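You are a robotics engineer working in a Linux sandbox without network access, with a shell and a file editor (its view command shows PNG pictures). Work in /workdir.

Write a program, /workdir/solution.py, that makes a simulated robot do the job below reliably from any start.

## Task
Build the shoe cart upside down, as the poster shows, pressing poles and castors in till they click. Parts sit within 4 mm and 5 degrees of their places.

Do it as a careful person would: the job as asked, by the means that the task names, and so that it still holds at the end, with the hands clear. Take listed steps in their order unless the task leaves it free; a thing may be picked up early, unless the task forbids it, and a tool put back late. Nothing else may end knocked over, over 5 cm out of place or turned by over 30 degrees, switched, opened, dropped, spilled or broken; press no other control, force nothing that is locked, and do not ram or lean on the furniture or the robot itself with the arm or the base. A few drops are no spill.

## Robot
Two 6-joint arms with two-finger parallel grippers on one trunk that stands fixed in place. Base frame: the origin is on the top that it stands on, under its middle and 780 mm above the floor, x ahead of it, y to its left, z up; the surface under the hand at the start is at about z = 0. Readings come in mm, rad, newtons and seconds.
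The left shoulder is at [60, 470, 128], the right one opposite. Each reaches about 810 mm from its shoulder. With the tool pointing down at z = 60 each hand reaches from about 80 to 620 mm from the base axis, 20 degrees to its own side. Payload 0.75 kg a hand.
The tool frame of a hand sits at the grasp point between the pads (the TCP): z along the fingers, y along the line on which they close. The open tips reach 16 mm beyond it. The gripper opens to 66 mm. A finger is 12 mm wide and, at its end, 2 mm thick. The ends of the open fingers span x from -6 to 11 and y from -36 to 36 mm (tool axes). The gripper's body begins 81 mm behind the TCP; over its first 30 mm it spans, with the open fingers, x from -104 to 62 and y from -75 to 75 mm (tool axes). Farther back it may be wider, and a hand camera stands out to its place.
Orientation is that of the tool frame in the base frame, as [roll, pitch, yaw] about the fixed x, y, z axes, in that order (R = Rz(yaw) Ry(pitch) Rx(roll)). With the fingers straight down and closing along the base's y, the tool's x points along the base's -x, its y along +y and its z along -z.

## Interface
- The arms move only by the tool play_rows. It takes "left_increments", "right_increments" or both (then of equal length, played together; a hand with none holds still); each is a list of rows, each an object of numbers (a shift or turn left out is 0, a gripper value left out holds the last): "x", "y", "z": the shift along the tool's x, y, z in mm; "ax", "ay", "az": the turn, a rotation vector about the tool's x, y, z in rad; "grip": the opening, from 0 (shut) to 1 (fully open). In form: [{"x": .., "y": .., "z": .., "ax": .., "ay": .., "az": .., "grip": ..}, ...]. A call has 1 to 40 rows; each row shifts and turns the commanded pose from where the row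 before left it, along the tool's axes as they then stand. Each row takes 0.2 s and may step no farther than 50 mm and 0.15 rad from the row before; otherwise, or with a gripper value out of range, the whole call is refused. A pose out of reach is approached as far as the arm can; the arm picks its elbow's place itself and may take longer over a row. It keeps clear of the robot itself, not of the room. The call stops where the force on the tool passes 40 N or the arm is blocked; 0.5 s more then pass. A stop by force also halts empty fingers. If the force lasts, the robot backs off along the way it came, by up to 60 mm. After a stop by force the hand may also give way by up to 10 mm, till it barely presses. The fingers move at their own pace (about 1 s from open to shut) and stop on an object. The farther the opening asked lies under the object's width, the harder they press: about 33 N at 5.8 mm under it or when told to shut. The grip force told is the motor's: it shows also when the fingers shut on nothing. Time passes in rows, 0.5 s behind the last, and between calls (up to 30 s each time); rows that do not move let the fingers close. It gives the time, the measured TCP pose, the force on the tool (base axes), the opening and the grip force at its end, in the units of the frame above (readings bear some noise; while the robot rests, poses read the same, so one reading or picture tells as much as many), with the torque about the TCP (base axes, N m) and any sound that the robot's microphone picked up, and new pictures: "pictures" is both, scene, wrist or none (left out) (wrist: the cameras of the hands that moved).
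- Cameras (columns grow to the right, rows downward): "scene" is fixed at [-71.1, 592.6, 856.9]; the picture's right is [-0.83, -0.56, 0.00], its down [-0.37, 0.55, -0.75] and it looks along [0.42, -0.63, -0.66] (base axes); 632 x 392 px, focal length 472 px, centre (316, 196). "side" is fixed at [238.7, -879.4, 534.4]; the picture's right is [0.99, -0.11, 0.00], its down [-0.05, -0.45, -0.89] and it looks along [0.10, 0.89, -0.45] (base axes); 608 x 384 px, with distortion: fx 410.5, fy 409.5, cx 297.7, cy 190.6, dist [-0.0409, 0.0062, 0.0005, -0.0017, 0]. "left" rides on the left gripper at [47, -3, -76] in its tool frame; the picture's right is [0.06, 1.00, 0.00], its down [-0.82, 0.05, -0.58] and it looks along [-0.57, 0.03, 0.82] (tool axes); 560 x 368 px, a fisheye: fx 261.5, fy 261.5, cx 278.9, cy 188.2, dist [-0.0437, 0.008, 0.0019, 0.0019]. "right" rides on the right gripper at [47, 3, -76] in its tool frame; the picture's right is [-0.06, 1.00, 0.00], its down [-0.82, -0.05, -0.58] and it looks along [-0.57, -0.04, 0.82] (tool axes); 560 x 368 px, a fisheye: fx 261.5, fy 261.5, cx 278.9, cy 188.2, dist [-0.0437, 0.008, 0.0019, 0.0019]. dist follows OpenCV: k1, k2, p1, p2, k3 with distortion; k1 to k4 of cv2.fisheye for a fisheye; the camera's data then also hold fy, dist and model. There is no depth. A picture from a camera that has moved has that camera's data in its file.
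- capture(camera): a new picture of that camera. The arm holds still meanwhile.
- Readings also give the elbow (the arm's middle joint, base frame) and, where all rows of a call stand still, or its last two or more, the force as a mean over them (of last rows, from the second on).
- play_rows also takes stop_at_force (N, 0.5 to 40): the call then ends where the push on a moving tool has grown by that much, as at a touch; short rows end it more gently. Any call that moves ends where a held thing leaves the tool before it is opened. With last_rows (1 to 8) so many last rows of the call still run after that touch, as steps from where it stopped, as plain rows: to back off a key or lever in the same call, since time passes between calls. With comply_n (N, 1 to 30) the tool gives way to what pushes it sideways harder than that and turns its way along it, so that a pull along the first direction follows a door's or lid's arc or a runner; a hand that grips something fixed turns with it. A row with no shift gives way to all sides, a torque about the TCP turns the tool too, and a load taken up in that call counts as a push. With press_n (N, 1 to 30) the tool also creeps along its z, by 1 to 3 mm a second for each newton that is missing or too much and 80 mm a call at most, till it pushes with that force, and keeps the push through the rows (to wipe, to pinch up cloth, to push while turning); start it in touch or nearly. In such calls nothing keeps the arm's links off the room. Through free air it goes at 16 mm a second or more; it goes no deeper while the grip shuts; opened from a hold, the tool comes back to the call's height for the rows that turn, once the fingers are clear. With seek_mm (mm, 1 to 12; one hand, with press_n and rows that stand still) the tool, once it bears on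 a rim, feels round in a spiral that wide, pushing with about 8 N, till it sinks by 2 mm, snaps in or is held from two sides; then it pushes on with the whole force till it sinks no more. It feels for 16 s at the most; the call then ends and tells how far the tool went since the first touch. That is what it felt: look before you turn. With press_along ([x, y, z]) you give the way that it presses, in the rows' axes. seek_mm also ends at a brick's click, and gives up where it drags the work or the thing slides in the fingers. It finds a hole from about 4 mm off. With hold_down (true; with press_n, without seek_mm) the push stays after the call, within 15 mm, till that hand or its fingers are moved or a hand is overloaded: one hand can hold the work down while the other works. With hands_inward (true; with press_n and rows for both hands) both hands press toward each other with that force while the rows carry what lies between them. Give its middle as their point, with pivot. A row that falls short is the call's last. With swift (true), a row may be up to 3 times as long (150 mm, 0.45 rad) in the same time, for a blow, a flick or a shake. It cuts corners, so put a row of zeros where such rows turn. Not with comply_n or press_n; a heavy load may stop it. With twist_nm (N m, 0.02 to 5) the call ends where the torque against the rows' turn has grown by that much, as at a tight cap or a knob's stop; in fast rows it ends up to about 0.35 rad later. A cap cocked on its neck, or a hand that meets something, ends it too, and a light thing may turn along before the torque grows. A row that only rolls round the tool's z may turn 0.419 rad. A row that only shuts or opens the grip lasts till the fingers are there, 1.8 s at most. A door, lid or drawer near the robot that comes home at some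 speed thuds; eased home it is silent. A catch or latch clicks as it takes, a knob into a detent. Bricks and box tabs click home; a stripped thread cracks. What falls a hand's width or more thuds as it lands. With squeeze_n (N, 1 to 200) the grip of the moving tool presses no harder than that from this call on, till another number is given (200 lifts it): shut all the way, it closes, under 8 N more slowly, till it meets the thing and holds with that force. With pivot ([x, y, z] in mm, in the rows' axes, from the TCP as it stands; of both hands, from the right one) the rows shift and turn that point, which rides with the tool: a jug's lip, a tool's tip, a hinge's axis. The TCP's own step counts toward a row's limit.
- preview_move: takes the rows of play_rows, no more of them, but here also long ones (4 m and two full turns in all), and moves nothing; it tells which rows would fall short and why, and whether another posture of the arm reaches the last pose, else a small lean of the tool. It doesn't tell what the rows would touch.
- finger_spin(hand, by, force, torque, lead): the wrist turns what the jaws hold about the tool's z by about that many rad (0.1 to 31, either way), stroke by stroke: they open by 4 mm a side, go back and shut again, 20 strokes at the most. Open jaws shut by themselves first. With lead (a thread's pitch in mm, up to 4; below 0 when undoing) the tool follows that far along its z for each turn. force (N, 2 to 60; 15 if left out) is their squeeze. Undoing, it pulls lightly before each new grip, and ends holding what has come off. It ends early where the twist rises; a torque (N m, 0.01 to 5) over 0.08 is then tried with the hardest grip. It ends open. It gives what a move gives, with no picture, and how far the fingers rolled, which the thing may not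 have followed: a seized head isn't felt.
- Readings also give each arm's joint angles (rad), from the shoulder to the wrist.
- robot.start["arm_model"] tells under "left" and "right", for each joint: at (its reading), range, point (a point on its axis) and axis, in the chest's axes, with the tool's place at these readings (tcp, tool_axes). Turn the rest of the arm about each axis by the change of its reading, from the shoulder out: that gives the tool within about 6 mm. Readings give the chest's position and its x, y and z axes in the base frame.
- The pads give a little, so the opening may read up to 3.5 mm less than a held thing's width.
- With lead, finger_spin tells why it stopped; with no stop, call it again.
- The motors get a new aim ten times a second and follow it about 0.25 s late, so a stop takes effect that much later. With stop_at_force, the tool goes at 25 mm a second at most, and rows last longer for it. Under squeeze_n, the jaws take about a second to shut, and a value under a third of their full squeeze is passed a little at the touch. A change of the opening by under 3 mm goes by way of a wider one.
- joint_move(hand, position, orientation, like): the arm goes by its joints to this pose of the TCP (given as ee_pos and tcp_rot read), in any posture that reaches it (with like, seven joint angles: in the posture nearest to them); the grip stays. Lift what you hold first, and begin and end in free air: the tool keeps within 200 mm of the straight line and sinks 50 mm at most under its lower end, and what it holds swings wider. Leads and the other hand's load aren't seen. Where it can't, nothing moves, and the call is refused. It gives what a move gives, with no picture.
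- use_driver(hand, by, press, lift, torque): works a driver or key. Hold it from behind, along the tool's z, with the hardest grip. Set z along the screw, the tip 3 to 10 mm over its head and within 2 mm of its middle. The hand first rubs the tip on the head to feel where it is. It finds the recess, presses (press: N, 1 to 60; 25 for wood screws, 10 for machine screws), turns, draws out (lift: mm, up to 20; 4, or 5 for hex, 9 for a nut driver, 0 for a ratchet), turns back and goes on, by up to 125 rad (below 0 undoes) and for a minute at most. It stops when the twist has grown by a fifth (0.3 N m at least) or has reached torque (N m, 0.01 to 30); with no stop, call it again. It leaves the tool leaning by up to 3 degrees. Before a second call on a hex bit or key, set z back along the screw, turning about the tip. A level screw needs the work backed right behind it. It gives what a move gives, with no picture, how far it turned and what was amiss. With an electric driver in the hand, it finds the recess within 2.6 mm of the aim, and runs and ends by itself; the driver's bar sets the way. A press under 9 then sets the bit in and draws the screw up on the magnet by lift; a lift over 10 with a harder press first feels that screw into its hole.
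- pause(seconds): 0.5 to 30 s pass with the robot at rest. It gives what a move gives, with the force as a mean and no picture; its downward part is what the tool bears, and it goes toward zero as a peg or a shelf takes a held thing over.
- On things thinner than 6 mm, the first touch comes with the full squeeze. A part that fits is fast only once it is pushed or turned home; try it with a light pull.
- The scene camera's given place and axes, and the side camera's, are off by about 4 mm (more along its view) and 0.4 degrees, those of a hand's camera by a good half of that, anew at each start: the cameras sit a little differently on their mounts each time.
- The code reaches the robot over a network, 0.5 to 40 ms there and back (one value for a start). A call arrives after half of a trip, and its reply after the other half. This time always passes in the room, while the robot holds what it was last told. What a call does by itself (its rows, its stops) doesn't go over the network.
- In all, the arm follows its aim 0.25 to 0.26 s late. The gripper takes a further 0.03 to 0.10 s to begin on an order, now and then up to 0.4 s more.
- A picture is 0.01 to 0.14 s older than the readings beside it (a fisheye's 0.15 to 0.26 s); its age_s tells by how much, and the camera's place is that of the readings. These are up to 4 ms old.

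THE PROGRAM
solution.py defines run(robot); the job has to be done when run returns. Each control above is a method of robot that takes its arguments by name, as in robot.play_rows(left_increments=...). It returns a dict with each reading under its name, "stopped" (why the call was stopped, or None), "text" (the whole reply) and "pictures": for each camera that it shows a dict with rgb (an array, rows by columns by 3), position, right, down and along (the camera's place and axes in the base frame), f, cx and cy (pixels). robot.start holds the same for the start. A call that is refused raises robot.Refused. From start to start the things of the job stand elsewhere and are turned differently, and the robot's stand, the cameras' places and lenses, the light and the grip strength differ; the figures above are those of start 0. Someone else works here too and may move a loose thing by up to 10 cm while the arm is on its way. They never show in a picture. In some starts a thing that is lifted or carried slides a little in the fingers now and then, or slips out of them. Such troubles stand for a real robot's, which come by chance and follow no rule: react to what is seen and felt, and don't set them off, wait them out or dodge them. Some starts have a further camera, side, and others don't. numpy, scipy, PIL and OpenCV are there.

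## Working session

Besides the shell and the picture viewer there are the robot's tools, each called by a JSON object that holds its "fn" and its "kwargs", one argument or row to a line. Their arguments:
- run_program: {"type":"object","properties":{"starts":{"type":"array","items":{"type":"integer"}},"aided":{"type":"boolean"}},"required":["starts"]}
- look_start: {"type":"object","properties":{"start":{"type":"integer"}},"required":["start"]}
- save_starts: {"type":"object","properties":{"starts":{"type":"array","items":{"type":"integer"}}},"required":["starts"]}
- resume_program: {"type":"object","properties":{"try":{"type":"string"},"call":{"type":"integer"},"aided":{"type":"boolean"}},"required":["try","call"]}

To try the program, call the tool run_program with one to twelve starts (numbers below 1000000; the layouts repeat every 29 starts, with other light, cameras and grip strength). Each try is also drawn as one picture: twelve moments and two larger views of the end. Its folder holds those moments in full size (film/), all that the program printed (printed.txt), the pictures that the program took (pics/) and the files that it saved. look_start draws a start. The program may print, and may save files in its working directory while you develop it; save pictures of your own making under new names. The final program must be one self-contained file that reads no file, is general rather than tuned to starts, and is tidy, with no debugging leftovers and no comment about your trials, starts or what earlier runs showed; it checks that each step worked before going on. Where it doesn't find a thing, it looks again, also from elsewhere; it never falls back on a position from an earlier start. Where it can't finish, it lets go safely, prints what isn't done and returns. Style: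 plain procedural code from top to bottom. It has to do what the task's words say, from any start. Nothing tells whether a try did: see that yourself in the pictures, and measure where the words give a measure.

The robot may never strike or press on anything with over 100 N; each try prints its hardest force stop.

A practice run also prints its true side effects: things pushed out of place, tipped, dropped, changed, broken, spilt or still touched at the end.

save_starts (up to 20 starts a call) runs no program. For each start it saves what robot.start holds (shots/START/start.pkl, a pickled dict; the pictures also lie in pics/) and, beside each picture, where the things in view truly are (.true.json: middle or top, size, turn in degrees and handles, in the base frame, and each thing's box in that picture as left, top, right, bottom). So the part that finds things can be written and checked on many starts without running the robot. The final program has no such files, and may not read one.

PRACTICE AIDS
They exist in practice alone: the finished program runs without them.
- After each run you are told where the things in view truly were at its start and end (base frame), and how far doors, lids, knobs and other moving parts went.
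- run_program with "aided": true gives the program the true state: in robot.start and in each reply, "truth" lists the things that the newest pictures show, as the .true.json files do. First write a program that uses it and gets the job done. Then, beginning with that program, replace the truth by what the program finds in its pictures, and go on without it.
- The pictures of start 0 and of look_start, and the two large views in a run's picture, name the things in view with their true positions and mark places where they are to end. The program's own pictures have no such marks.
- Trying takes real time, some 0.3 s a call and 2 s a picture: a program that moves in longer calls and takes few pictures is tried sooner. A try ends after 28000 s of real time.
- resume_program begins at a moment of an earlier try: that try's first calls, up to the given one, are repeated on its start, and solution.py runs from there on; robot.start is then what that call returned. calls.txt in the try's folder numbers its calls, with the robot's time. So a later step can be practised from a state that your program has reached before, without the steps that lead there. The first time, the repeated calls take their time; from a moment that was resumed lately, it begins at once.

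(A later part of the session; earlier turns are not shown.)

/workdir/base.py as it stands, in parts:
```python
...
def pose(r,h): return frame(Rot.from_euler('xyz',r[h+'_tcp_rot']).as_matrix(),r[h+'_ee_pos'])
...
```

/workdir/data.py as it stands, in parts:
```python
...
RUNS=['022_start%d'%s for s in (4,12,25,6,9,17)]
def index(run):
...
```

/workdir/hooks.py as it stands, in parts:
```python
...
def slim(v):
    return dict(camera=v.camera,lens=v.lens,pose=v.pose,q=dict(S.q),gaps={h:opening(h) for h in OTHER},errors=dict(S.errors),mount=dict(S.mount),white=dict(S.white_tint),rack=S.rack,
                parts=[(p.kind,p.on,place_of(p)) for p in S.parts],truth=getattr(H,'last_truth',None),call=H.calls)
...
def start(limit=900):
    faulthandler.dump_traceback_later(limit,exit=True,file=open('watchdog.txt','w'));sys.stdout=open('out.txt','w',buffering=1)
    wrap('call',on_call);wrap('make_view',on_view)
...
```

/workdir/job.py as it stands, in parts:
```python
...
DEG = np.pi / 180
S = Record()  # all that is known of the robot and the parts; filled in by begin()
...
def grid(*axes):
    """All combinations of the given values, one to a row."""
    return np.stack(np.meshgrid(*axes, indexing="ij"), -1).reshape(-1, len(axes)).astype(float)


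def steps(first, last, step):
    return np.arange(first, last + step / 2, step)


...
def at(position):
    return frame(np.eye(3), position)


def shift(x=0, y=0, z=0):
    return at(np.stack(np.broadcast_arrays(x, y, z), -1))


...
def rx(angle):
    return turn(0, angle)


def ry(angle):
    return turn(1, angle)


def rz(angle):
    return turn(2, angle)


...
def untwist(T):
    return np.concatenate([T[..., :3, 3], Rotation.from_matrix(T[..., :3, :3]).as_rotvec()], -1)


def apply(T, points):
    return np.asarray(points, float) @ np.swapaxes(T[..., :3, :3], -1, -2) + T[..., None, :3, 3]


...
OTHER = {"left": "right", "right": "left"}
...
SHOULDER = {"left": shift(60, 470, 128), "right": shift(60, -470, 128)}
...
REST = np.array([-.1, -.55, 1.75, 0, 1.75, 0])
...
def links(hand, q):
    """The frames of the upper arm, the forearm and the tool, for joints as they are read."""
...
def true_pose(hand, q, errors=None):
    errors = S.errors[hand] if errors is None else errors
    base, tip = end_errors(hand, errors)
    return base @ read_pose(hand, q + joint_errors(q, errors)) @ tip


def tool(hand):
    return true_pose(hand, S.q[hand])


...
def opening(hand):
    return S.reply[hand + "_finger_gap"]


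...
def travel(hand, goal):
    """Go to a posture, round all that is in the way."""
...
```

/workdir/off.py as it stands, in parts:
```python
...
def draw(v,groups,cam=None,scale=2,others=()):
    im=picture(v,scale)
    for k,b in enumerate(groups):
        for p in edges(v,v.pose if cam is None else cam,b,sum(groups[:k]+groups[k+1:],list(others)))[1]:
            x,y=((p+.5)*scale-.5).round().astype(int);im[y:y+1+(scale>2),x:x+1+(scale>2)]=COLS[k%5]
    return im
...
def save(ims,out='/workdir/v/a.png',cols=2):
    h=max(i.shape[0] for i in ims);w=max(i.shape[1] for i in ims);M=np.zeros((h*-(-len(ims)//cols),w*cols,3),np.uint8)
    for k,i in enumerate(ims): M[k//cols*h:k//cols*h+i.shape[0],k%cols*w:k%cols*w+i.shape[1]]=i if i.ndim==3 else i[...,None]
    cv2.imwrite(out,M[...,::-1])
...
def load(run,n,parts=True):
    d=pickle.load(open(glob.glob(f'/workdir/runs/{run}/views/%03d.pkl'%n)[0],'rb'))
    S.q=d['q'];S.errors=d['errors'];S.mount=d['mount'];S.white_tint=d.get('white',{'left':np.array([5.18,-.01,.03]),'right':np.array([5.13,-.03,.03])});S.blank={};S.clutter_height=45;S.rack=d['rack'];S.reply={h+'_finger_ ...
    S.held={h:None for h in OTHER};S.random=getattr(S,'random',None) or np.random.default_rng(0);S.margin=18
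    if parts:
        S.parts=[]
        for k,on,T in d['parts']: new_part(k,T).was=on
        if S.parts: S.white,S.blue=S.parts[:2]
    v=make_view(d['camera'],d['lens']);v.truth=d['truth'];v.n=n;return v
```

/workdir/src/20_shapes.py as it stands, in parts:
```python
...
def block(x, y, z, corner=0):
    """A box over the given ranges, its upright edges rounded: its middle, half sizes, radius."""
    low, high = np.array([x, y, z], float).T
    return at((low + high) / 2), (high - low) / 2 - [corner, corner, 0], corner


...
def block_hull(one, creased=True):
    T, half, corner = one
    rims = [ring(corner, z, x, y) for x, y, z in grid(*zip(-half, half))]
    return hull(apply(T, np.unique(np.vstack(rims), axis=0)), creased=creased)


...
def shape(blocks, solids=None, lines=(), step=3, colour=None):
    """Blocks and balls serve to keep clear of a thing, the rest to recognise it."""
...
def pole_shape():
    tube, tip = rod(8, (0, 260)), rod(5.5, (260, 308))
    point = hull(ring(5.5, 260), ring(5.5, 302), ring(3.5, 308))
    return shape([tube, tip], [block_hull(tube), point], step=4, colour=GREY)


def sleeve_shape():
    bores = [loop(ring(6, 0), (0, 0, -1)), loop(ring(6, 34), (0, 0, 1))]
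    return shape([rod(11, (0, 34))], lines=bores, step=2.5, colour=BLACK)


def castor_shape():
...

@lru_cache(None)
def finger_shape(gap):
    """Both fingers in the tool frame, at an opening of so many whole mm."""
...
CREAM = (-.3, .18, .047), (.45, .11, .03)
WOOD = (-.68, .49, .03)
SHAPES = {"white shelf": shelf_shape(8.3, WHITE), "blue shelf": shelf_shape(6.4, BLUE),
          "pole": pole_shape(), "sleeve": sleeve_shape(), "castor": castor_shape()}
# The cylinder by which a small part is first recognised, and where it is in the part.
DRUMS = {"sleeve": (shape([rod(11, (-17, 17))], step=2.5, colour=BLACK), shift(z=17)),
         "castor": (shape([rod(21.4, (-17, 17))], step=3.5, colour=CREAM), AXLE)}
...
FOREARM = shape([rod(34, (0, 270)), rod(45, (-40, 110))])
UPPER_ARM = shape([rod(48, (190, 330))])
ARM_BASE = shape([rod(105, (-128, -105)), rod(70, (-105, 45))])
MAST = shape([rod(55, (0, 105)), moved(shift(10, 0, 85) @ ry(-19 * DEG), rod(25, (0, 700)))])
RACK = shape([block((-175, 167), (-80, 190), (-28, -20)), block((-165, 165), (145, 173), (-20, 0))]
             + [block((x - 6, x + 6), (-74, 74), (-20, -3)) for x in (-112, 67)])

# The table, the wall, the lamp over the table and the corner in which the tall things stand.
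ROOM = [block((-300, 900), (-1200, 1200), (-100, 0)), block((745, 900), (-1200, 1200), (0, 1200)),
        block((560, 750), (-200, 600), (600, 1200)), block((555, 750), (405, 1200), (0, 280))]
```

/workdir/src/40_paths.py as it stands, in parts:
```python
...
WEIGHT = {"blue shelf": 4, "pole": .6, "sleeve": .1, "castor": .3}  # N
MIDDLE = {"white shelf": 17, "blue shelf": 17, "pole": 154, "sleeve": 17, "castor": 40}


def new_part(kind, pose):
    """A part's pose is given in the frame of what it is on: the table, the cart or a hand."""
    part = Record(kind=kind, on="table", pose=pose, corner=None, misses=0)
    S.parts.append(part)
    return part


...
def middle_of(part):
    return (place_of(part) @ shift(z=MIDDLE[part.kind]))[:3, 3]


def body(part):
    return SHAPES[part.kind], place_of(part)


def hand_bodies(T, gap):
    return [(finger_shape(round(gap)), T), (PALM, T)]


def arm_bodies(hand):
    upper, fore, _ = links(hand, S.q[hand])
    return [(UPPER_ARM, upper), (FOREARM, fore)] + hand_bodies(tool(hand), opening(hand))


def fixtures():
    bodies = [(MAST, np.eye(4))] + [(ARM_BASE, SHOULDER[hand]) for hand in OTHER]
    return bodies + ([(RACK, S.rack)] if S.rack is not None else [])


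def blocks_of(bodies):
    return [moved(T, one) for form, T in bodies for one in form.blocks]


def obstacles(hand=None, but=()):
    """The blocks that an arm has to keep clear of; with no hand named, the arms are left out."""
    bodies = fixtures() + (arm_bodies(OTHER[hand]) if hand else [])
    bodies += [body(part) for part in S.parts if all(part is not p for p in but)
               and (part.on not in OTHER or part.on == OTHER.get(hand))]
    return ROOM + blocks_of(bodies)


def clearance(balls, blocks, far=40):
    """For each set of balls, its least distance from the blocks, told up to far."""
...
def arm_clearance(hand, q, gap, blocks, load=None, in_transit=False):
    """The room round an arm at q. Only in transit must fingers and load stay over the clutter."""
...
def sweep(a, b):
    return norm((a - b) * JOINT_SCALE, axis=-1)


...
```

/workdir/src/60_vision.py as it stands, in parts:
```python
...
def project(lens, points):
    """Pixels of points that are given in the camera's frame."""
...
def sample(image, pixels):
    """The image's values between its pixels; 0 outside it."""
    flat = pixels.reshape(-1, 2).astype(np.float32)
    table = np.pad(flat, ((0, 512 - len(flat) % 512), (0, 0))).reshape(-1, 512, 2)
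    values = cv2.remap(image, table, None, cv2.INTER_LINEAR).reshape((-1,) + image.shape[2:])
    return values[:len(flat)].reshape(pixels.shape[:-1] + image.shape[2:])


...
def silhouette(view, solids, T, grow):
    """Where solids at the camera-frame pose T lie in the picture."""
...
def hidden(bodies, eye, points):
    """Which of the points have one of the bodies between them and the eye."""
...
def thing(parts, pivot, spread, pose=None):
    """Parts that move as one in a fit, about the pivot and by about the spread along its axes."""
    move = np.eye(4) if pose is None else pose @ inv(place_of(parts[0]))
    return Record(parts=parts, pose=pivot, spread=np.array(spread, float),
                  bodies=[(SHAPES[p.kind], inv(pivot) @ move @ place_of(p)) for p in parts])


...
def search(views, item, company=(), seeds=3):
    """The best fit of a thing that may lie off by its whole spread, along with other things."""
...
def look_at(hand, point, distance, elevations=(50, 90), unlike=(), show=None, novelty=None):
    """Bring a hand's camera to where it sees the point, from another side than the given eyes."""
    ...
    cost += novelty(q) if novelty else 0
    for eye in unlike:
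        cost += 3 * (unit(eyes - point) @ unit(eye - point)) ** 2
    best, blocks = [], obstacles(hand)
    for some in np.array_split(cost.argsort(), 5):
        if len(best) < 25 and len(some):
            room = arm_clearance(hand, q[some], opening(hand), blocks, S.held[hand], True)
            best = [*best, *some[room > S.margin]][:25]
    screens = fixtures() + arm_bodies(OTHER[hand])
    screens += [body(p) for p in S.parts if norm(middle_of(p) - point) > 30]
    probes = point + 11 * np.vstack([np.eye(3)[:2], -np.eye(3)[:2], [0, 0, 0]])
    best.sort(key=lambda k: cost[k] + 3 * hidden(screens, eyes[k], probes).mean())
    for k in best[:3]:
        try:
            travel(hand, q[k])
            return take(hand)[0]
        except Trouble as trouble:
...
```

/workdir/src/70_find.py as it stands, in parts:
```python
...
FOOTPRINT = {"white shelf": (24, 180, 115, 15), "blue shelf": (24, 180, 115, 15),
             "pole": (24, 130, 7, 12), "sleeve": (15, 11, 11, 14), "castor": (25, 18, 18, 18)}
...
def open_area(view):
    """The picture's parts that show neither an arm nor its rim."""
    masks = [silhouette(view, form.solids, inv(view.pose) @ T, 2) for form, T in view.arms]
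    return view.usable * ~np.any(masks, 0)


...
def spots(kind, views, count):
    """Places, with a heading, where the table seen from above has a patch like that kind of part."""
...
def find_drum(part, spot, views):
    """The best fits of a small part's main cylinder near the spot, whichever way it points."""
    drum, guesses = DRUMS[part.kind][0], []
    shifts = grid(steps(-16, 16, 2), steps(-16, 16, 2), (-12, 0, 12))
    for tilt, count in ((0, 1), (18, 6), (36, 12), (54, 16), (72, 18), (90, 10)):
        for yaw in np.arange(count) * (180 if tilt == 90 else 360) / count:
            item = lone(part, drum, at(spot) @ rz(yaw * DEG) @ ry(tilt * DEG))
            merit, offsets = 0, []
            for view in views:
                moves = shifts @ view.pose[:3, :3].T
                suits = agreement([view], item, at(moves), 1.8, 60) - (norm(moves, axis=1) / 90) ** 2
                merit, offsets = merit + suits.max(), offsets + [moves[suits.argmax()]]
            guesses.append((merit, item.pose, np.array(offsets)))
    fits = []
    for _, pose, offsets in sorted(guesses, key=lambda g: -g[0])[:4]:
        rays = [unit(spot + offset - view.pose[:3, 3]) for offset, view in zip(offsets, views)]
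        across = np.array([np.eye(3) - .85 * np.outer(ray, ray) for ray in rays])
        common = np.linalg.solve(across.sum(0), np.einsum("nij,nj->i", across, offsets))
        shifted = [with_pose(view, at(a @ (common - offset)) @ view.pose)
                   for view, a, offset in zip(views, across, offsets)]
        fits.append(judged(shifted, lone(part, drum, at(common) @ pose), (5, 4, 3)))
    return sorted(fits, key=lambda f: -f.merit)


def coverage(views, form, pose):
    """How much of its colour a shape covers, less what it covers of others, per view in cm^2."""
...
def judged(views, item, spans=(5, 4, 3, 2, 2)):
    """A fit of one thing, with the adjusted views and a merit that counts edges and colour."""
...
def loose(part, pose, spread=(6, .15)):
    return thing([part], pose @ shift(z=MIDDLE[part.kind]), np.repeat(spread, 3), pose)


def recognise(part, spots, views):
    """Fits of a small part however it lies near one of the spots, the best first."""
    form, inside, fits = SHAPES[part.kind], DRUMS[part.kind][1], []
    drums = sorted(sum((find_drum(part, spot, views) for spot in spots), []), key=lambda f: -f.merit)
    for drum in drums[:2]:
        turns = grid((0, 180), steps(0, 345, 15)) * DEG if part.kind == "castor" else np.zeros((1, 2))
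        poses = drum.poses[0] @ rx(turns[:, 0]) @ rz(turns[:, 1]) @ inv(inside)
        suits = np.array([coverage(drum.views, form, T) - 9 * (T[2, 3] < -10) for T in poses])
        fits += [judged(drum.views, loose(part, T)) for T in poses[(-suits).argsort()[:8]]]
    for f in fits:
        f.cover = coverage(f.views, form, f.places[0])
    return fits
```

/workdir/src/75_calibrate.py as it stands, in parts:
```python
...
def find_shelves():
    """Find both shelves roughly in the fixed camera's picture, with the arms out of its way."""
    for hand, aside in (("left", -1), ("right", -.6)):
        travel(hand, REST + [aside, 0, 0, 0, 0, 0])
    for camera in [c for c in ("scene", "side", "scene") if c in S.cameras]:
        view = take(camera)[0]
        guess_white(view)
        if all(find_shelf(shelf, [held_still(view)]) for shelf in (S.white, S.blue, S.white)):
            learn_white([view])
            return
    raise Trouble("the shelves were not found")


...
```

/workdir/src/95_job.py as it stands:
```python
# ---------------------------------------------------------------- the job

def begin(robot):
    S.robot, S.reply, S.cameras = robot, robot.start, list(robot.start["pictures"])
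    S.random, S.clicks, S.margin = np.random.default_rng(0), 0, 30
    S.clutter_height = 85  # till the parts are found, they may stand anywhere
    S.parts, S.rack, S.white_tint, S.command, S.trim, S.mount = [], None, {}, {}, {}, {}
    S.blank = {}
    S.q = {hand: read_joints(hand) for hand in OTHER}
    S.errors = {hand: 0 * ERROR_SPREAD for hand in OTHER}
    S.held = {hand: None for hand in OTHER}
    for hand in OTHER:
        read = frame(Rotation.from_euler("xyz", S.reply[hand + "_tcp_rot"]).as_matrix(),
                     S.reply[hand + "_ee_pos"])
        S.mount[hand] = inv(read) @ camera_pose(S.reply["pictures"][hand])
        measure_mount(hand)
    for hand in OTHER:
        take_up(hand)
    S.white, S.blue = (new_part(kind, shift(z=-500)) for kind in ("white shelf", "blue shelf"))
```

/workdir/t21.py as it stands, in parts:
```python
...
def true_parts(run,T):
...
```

View /workdir/v/a.png

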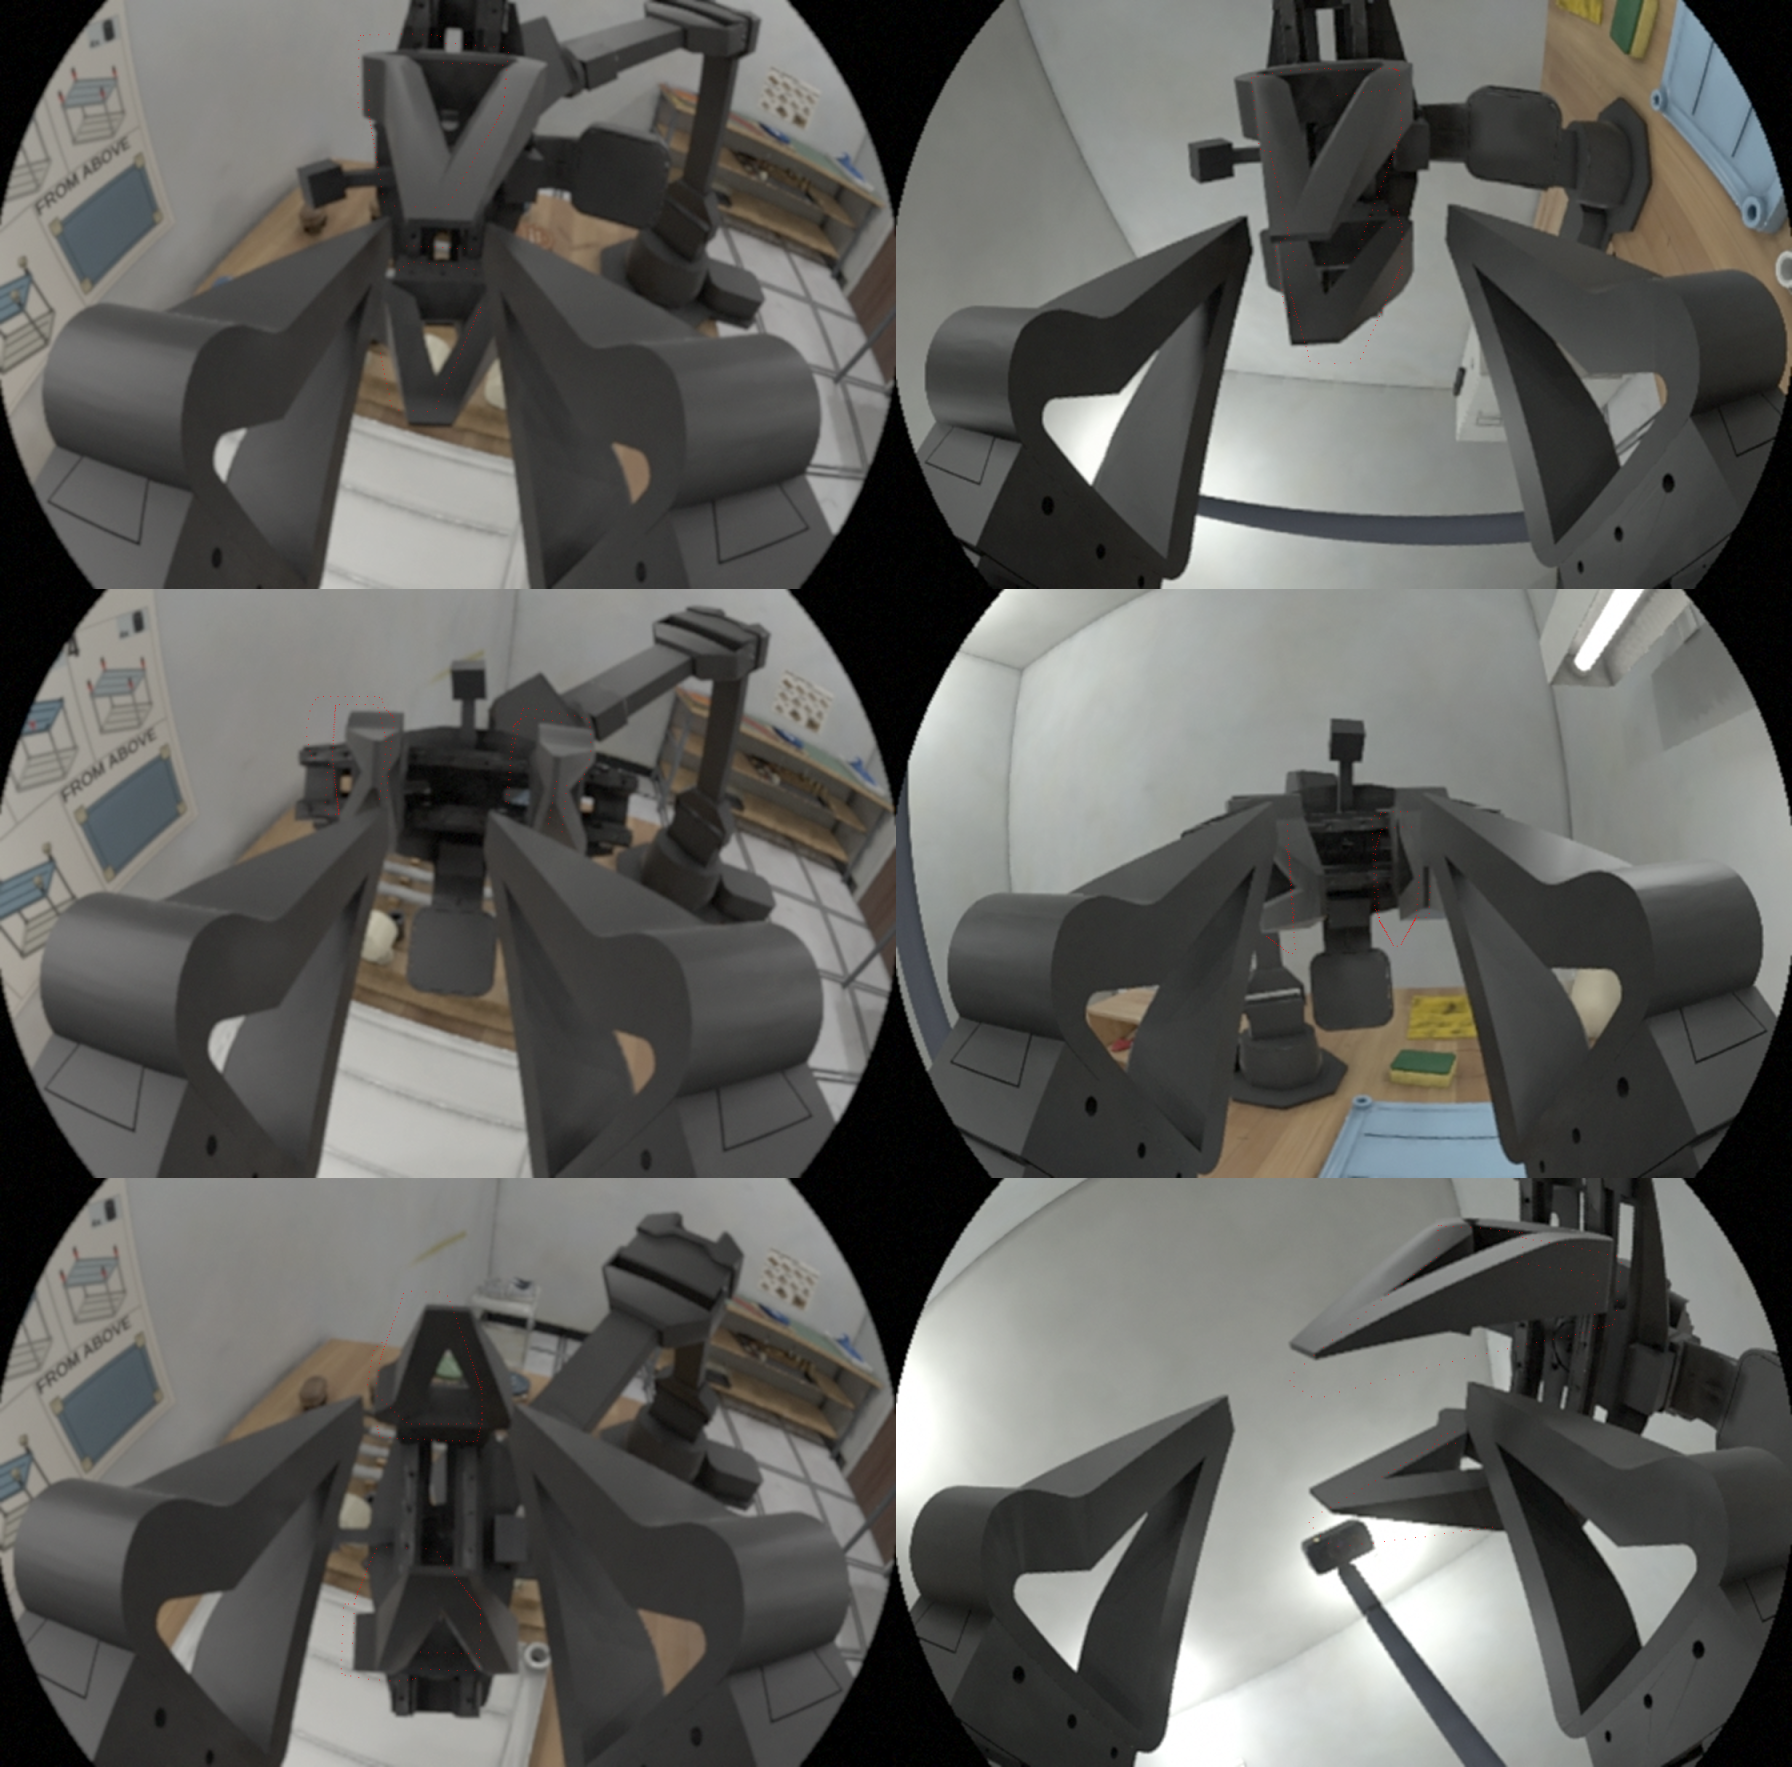

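```bash
cd /workdir; python - <<'E'
import re
def sub(p,a,b,n=1):
    s=open(p).read();assert a in s,(p,a);open(p,'w').write(s.replace(a,b))
p='src/20_shapes.py';s=open(p).read()
i=s.index('RACK = ');j=s.index('# The table, the wall');s=s[:i]+'\n'+s[j:]
s=s.replace('''@lru_cache(None)
def finger_shape''','''def rack_shape():
    """The board with the poles' cradles and the castors' bar, about the middle of the poles."""
    board, bar = block((-175, 167), (-80, 190), (-28, -20)), block((-165, 165), (145, 173), (-20, 0))
    cradles = [block((x - 6, x + 6), (-74, 74), (-20, -3)) for x in (-112, 67)]
    return shape([board, bar] + cradles, [block_hull(board), block_hull(bar)], step=6, colour=WOOD)


@lru_cache(None)
def finger_shape''')
s=s.replace('WOOD = (-.68, .49, .03)','WOOD = (-.68, .49, .03), (.6, .2, .06)')
s=s.replace('''          "pole": pole_shape(), "sleeve": sleeve_shape(), "castor": castor_shape()}''','''          "pole": pole_shape(), "sleeve": sleeve_shape(), "castor": castor_shape(),
          "rack": rack_shape()}''')
open(p,'w').write(s)
p='src/40_paths.py'
sub(p,'"castor": 40}','"castor": 40, "rack": 0}')
sub(p,'''def arm_bodies(hand):
    upper, fore, _ = links(hand, S.q[hand])
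    return [(UPPER_ARM, upper), (FOREARM, fore)] + hand_bodies(tool(hand), opening(hand))


def fixtures():
    bodies = [(MAST, np.eye(4))] + [(ARM_BASE, SHOULDER[hand]) for hand in OTHER]
    return bodies + ([(RACK, S.rack)] if S.rack is not None else [])
''','''def arm_bodies(hand, q=None):
    q = S.q[hand] if q is None else q
    upper, fore, _ = links(hand, q)
    return [(UPPER_ARM, upper), (FOREARM, fore)] + hand_bodies(true_pose(hand, q), opening(hand))
''')
sub(p,'fixtures()','FIXTURES')
sub(p,'''

def new_part''','''FIXTURES = [(MAST, np.eye(4))] + [(ARM_BASE, SHOULDER[hand]) for hand in OTHER]


def new_part''')
sub(p,'''def obstacles(hand=None, but=()):''','''def obstacles(hand=None, but=None):''')
sub(p,'all(part is not p for p in but)','part is not but')
sub('src/60_vision.py','fixtures()','FIXTURES')
sub('src/95_job.py','S.parts, S.rack, S.white_tint, S.command, S.trim, S.mount = [], None, {}, {}, {}, {}','S.parts, S.white_tint, S.command, S.trim, S.mount = [], {}, {}, {}, {}')
sub('hooks.py','rack=S.rack,','')
sub('off.py',"S.rack=d['rack'];","")
p='src/75_calibrate.py'
sub(p,'''    for hand, aside in (("left", -1), ("right", -.6)):
        travel(hand, REST + [aside, 0, 0, 0, 0, 0])
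    for camera in [c for c in ("scene", "side", "scene") if c in S.cameras]:
''','''    table = grid(steps(150, 600, 50), steps(-150, 450, 50), [20])
    for camera in [c for c in ("scene", "side", "scene") if c in S.cameras]:
        eye = np.array(S.robot.start["pictures"][camera]["position"])
        for hand in OTHER:
            asides = REST + grid(steps(-1.5, 0, .3), (-.5, 0, .4), [0], [0], [0], [0])
            asides = asides[arm_clearance(hand, asides, 66, obstacles(hand), None, True) > S.margin]
            travel(hand, min(asides, key=lambda q: hidden(arm_bodies(hand, q), eye, table).mean()
                             + sweep(q, S.q[hand]) / 20000))
''')
p='src/70_find.py'
sub(p,'- WOOD\n','- WOOD[0]\n')
sub(p,'''    masks = [silhouette(view, form.solids, inv(view.pose) @ T, 2) for form, T in view.arms]
    return view.usable * ~np.any(masks, 0)
''','''    if "open" not in view.fields:
        masks = [silhouette(view, form.solids, inv(view.pose) @ T, 2) for form, T in view.arms]
        view.fields["open"] = view.usable * ~np.any(masks, 0)
    return view.fields["open"]
''')
s=open(p).read();i=s.index('def recognise')
s=s[:i]+'''def recognise(part, spot, views):
    """The best fit of a small part however it lies near the spot, and its lead over other poses."""
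    form, inside, fits = SHAPES[part.kind], DRUMS[part.kind][1], []
    lifts = (0, 28) if part.kind == "castor" and part.on == "table" else (0,)
    drums = sum((find_drum(part, spot + [0, 0, lift], views) for lift in lifts), [])
    for drum in sorted(drums, key=lambda f: -f.merit)[:2]:
        turns = grid((0, 180), steps(0, 345, 15)) * DEG if part.kind == "castor" else np.zeros((1, 2))
        poses = drum.poses[0] @ rx(turns[:, 0]) @ rz(turns[:, 1]) @ inv(inside)
        suits = np.array([coverage(drum.views, form, T) - 9 * (T[2, 3] < -10) for T in poses])
        fits += [judged(drum.views, loose(part, T)) for T in poses[(-suits).argsort()[:8]]]
    outline = np.array([f.tally[..., 1].sum() + 1 for f in fits])
    ranks = np.array([(f.merit - .4) * length / outline.mean() + coverage(f.views, form, f.places[0]) / 20
                      for f, length in zip(fits, outline)])
    best = fits[ranks.argmax()]
    unlike = [norm(untwist(inv(best.places[0]) @ f.places[0])[3:]) > 25 * DEG for f in fits]
    best.lead = ranks.max() - ranks[unlike].max(initial=0) if part.kind == "castor" else 1
    return best


def find_pole(pole, spot, views):
    """The best fit of a pole that lies at the spot, whichever end its tip is."""
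    poses = [spot @ ry(way * 90 * DEG) @ shift(z=-130) for way in (1, -1)]
    spread = (4, 4, 10, .015, .015, 1e-4)
    fits = [search(views, thing([pole], T @ shift(z=154), spread, T), seeds=2) for T in poses]
    best = max((judged(views, thing([pole], f.poses[0], spread, f.places[0])) for f in fits),
               key=lambda f: f.scores[0])
    best.lead = 1
    return best
'''
s=s.replace('''    for tilt, count in ((0, 1), (18, 6), (36, 12), (54, 16), (72, 18), (90, 10)):
''','''    tilts = (0, 1), (90, 10), (18, 6), (36, 12), (54, 16), (72, 18)
    for tilt, count in tilts[:2] if (part.kind, part.on) == ("sleeve", "table") else tilts:
''')
open(p,'w').write(s)
E
cat > src/78_survey.py <<'E'
# ---------------------------------------------------------------- searching the table

# Where the hands look for parts: beside the shelves first, then over the rest of the table.
FIRST_LOOKS = [("right", x, y) for x, y in ((190, -100), (400, -100), (610, -100),
                                            (610, -310), (400, -310), (190, -310))]
MORE_LOOKS = [("left", 610, 110), ("left", 400, 110), ("left", 170, 110), ("left", 200, 310),
              ("left", 400, 310), ("left", 600, 300), ("right", 550, -500), ("right", 330, -500)]


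def of_kind(kind, on=None):
    return [part for part in S.parts if part.kind == kind and on in (None, part.on)]


def forget(part):
    S.parts = [p for p in S.parts if p is not part]


def best_views(views, point, size=18):
    """Up to three views that show what is round the point well."""
    def quality(view):
        local = apply(inv(view.pose), point + grid(*[(-size, size)] * 3))
        return sample(open_area(view), project(view.lens, local)).mean() ** 2 / norm(local.mean(0))

    return sorted((v for v in views if quality(v) > .001), key=quality, reverse=True)[:3]


def close_look(point, eyes=()):
    """A view from near by, with whichever hand is free and gets there."""
    hands = sorted(OTHER, key=lambda hand: norm(SHOULDER[hand][:3, 3] - point))
    views = (look_at(hand, point, 150, (40, 90), eyes) for hand in hands if not S.held[hand])
    return next((view for view in views if view), None)


def inspect(part, spot):
    """Look at a small part from several sides till its pose is sure. Gives the fit, or None."""
    views, found = [], None
    for _ in range(4):
        view = close_look(spot, [v.pose[:3, 3] for v in views])
        views += [view] if view else []
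        if len(views) >= 2 or (views and not view):
            found = recognise(part, spot * [1, 1, 0] + [0, 0, FOOTPRINT[part.kind][0]], views)
            if found.merit < .45 or (found.merit > .65 and found.lead > .04) or not view:
                break
    return found if found and found.merit > .55 else None


def is_taken(point):
    """Whether something known is at the point, or it lies off the table."""
    known = blocks_of(FIXTURES + [body(p) for p in S.parts if p.kind != "rack"]) + ROOM[1:2]
    return clearance(np.r_[point, 0][None], known) < 4


def add_found(kind, views):
    """Note the parts of a kind that the views show and that are not known yet."""
    part, finds = Record(kind=kind, on="table", pose=np.eye(4)), []
    for spot in spots(kind, views, 9):
        near = best_views(views, spot[:3, 3])
        if near and not is_taken(spot[:3, 3] + [0, 0, 12 * (kind != "sleeve")]):
            finds.append(find_pole(part, spot, near) if kind == "pole"
                         else recognise(part, spot[:3, 3], near))
    for found in sorted(finds, key=lambda f: -f.merit):
        part.pose = found.places[0]
        if len(of_kind(kind)) < 4 and found.merit > .42 and not is_taken(middle_of(part)):
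            if kind != "pole" and (found.merit < .7 or len(found.views) < 2):
                found = inspect(part, middle_of(part))
            if found and found.merit > .55:
                new_part(kind, found.places[0])


def add_rack(views):
    poles = np.array([pole.pose @ shift(z=154) for pole in of_kind("pole")])
    x, y, _ = poles[:, :3, 2].mean(0)
    rack = new_part("rack", at(np.r_[poles[:, :2, 3].mean(0), 28]) @ rz(np.arctan2(y, x)))
    found = search(views, thing([rack], rack.pose, (4, 3, .5, .001, .001, .01)))
    if found.scores[0] > .25:
        rack.pose = found.places[0]


def survey(kinds, near=None):
    """Search the table till four parts of each kind are known, beginning near the given point."""
    looks, views = FIRST_LOOKS + MORE_LOOKS, []
    if near is not None:
        looks = sorted(looks, key=lambda look: norm(look[1:] - near[:2]))
        looks.insert(0, ("left" if near[1] > 60 else "right", *near[:2]))
    for k, (hand, x, y) in enumerate(looks):
        point = np.array([x, y, 15.])
        view = look_at(hand, point, 250, (50, 90), show=point + grid(*[(-100, 0, 100)] * 2, [0]))
        views += [view] if view else []
        if view and (near is not None or k + 1 >= len(FIRST_LOOKS)):
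            for kind in [kind for kind in kinds if len(of_kind(kind)) < 4]:
                add_found(kind, views)
                if len(of_kind("pole", "table")) == 4 and not of_kind("rack"):
                    add_rack(views)
            if all(len(of_kind(kind)) == 4 for kind in kinds):
                break


E
cat > t24.py <<'E'
from data import *
import t21,sys
ims=[]
for run in RUNS[int(sys.argv[1])::2]:
    sv,close,T=index(run);TP=t21.true_parts(run,T);V=[load(run,n) for n in sv];t=time.time()
    job.inspect=lambda part,spot:print('  inspect',part.kind,spot.round())
    R=job.recognise
    def rec(part,spot,vs):
        f=R(part,spot,vs);c=(f.places[0]@DRUMS[part.kind][1])[:3,3];d=min(norm(c-t[2]) for t in TP if t[0]==part.kind)
        print('%s%s%.2f/%d'%('' if d<15 else 'FALSE%s '%c.round(),part.kind[0],f.merit,len(vs)),end=' ');return f
    job.recognise=rec
    for kind in ('pole','castor','sleeve'):
        add_found(kind,V)
        if kind=='pole': print(run,[(middle_of(p)-min((t[2] for t in TP if t[0]=='pole'),key=lambda c:norm(c-middle_of(p)))).round().tolist()+[p.pose[0,2].round(2)] for p in of_kind('pole')]);add_rack(V);print('rack',of_kind('rack')[0].pose[:3,3],np.mean([middle_of(p) for p in of_kind('pole')],0))
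    job.recognise=R;print([len(of_kind(k)) for k in ('pole','castor','sleeve')],time.time()-t)
    for v in (V[1],V[4]): ims.append(cv2.resize(draw(v,[[body(p) for p in of_kind(k)] for k in ('rack','pole','castor','sleeve') if of_kind(k)],None,2),None,fx=.75,fy=.75,interpolation=cv2.INTER_AREA))
save(ims,'v/%s.png'%'ab'[int(sys.argv[1])])
E
python build.py; (python t24.py 1 > o6.txt 2>&1 & python t24.py 0; wait); cat o6.txt
```

```text
022_start4 [[-2.0, 1.0, 1.0, np.float64(1.0)], [-3.0, 1.0, 1.0, np.float64(1.0)], [-3.0, 1.0, 1.0, np.float64(1.0)], [-2.0, 1.0, 2.0, np.float64(1.0)]]
rack [ 386.64 -234.28   29.68] [ 382.4  -233.13   29.17]
c0.76/2 c0.65/2 c0.70/2 FALSE[ 511. -127.   12.] c1.01/1 FALSE[ 607. -562.   27.] c0.54/1 FALSE[ 741. -397.   56.] c0.21/1 FALSE[ 157. -112.   43.] c0.49/2 FALSE[ 662. -589.    4.] c0.15/1   inspect castor [ 502. -127.   21.]
  inspect castor [596.   7.  12.]
  inspect castor [ 607. -575.   31.]
  inspect castor [ 166. -117.   35.]
s0.87/1 s0.77/3 s0.81/3 FALSE[ 499. -157.   14.] s0.32/1 FALSE[ 518. -293.   23.] s0.53/3   inspect sleeve [ 588. -135.   20.]
[4, 2, 2] 10.572974920272827
022_start25 [[-50.0, -1.0, 2.0, np.float64(-1.0)], [-1.0, -4.0, 3.0, np.float64(1.0)], [-1.0, -5.0, 4.0, np.float64(1.0)], [-2.0, -4.0, 5.0, np.float64(1.0)]]
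rack [ 386.91 -285.81   28.49] [ 371.73 -286.55   31.62]
c0.74/2 c0.84/2 c0.80/1 c0.74/1 FALSE[668. 547.  13.] c0.44/1 FALSE[613. 443.  42.] c0.61/1   inspect castor [ 730. -133.   30.]
  inspect castor [ 166. -143.   10.]
  inspect castor [603. 452.  39.]
  inspect castor [658. 538.  14.]
FALSE[  21. -601.   31.] s0.26/1 FALSE[ 48. 625.  23.] s0.22/1 s0.78/3 s0.73/2 s0.66/2 s0.73/1 FALSE[ 738. -168.   12.] s0.50/1 FALSE[ 66. 616.  30.] s0.18/1 FALSE[695. 343.   8.] s0.43/1   inspect sleeve [ 580. -240.   16.]
  inspect sleeve [ 439. -162.   24.]
  inspect sleeve [ 738. -168.   12.]
  inspect sleeve [695. 343.   8.]
[4, 2, 2] 8.030609130859375
022_start9 [[-4.0, -7.0, -3.0, np.float64(1.0)], [-5.0, -6.0, -2.0, np.float64(1.0)], [-5.0, -6.0, -2.0, np.float64(1.0)], [-49.0, -2.0, -5.0, np.float64(-1.0)]]
rack [ 380.32 -336.6    27.43] [ 369.33 -338.16   25.01]
c0.81/2 c0.86/2 c0.84/3 c0.93/3 c0.56/2 c0.85/3 FALSE[ 342. -389.   22.] c0.58/1 s0.85/3 s0.80/2 s0.77/3 FALSE[ 521. -278.   25.] s0.36/3 FALSE[ 525. -404.   11.] s0.31/2 s0.76/3 [4, 4, 4] 12.669808149337769
022_start12 [[4.0, -2.0, -1.0, np.float64(1.0)], [3.0, -2.0, 0.0, np.float64(1.0)], [2.0, -1.0, -1.0, np.float64(1.0)], [1.0, -2.0, -0.0, np.float64(1.0)]]
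rack [ 349.01 -303.35   27.72] [ 343.81 -306.46   27.43]
c0.83/3 c0.75/3 c0.97/2 c0.83/3 FALSE[ 600. -150.   45.] c0.44/3 FALSE[ 637. -395.   23.] c0.54/1 s0.91/3 FALSE[ 332. -552.    2.] s0.39/1 FALSE[ 247. -351.   15.] s0.44/1 FALSE[ 475. -240.   29.] s0.45/1   inspect sleeve [ 247. -351.   15.]
[4, 4, 1] 12.029804706573486
022_start6 [[-8.0, -4.0, 2.0, np.float64(1.0)], [-1.0, -2.0, -1.0, np.float64(1.0)], [-1.0, -3.0, 2.0, np.float64(1.0)], [-49.0, -2.0, 2.0, np.float64(-1.0)]]
rack [ 381.01 -333.86   28.15] [ 369.88 -335.73   29.15]
c1.05/1 c0.88/3 c0.85/3 c0.86/3 FALSE[ 688. -126.   37.] c1.05/1 FALSE[ 628. -373.   30.] c0.25/1   inspect castor [ 675. -130.   37.]
  inspect castor [ 680. -129.   36.]
s0.84/2 FALSE[ 46. 619.  34.] s0.24/1 s0.84/3 FALSE[ 522. -397.    0.] s0.31/1 FALSE[ 55. 617.  32.] s0.14/1 FALSE[ 497. -357.   13.] s0.38/1 FALSE[ 497. -292.   13.] s0.18/1 [4, 3, 2] 9.990196704864502
022_start17 [[-2.0, 1.0, 1.0, np.float64(1.0)], [1.0, 1.0, 1.0, np.float64(1.0)], [1.0, 1.0, -1.0, np.float64(1.0)], [1.0, 1.0, -2.0, np.float64(1.0)]]
rack [ 339.67 -280.85   28.13] [ 335.45 -281.94   27.83]
c0.87/2 c0.73/1 c0.85/3 c0.74/2 c0.75/1 c0.72/3   inspect castor [ 130. -153.   17.]
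  inspect castor [ 127. -153.   14.]
FALSE[  17. -606.   21.] s0.27/1 s0.83/3 s0.74/3 FALSE[ 461. -350.   11.] s0.33/2 FALSE[ 430. -171.   16.] s0.73/3 [4, 3, 3] 10.997682332992554
```

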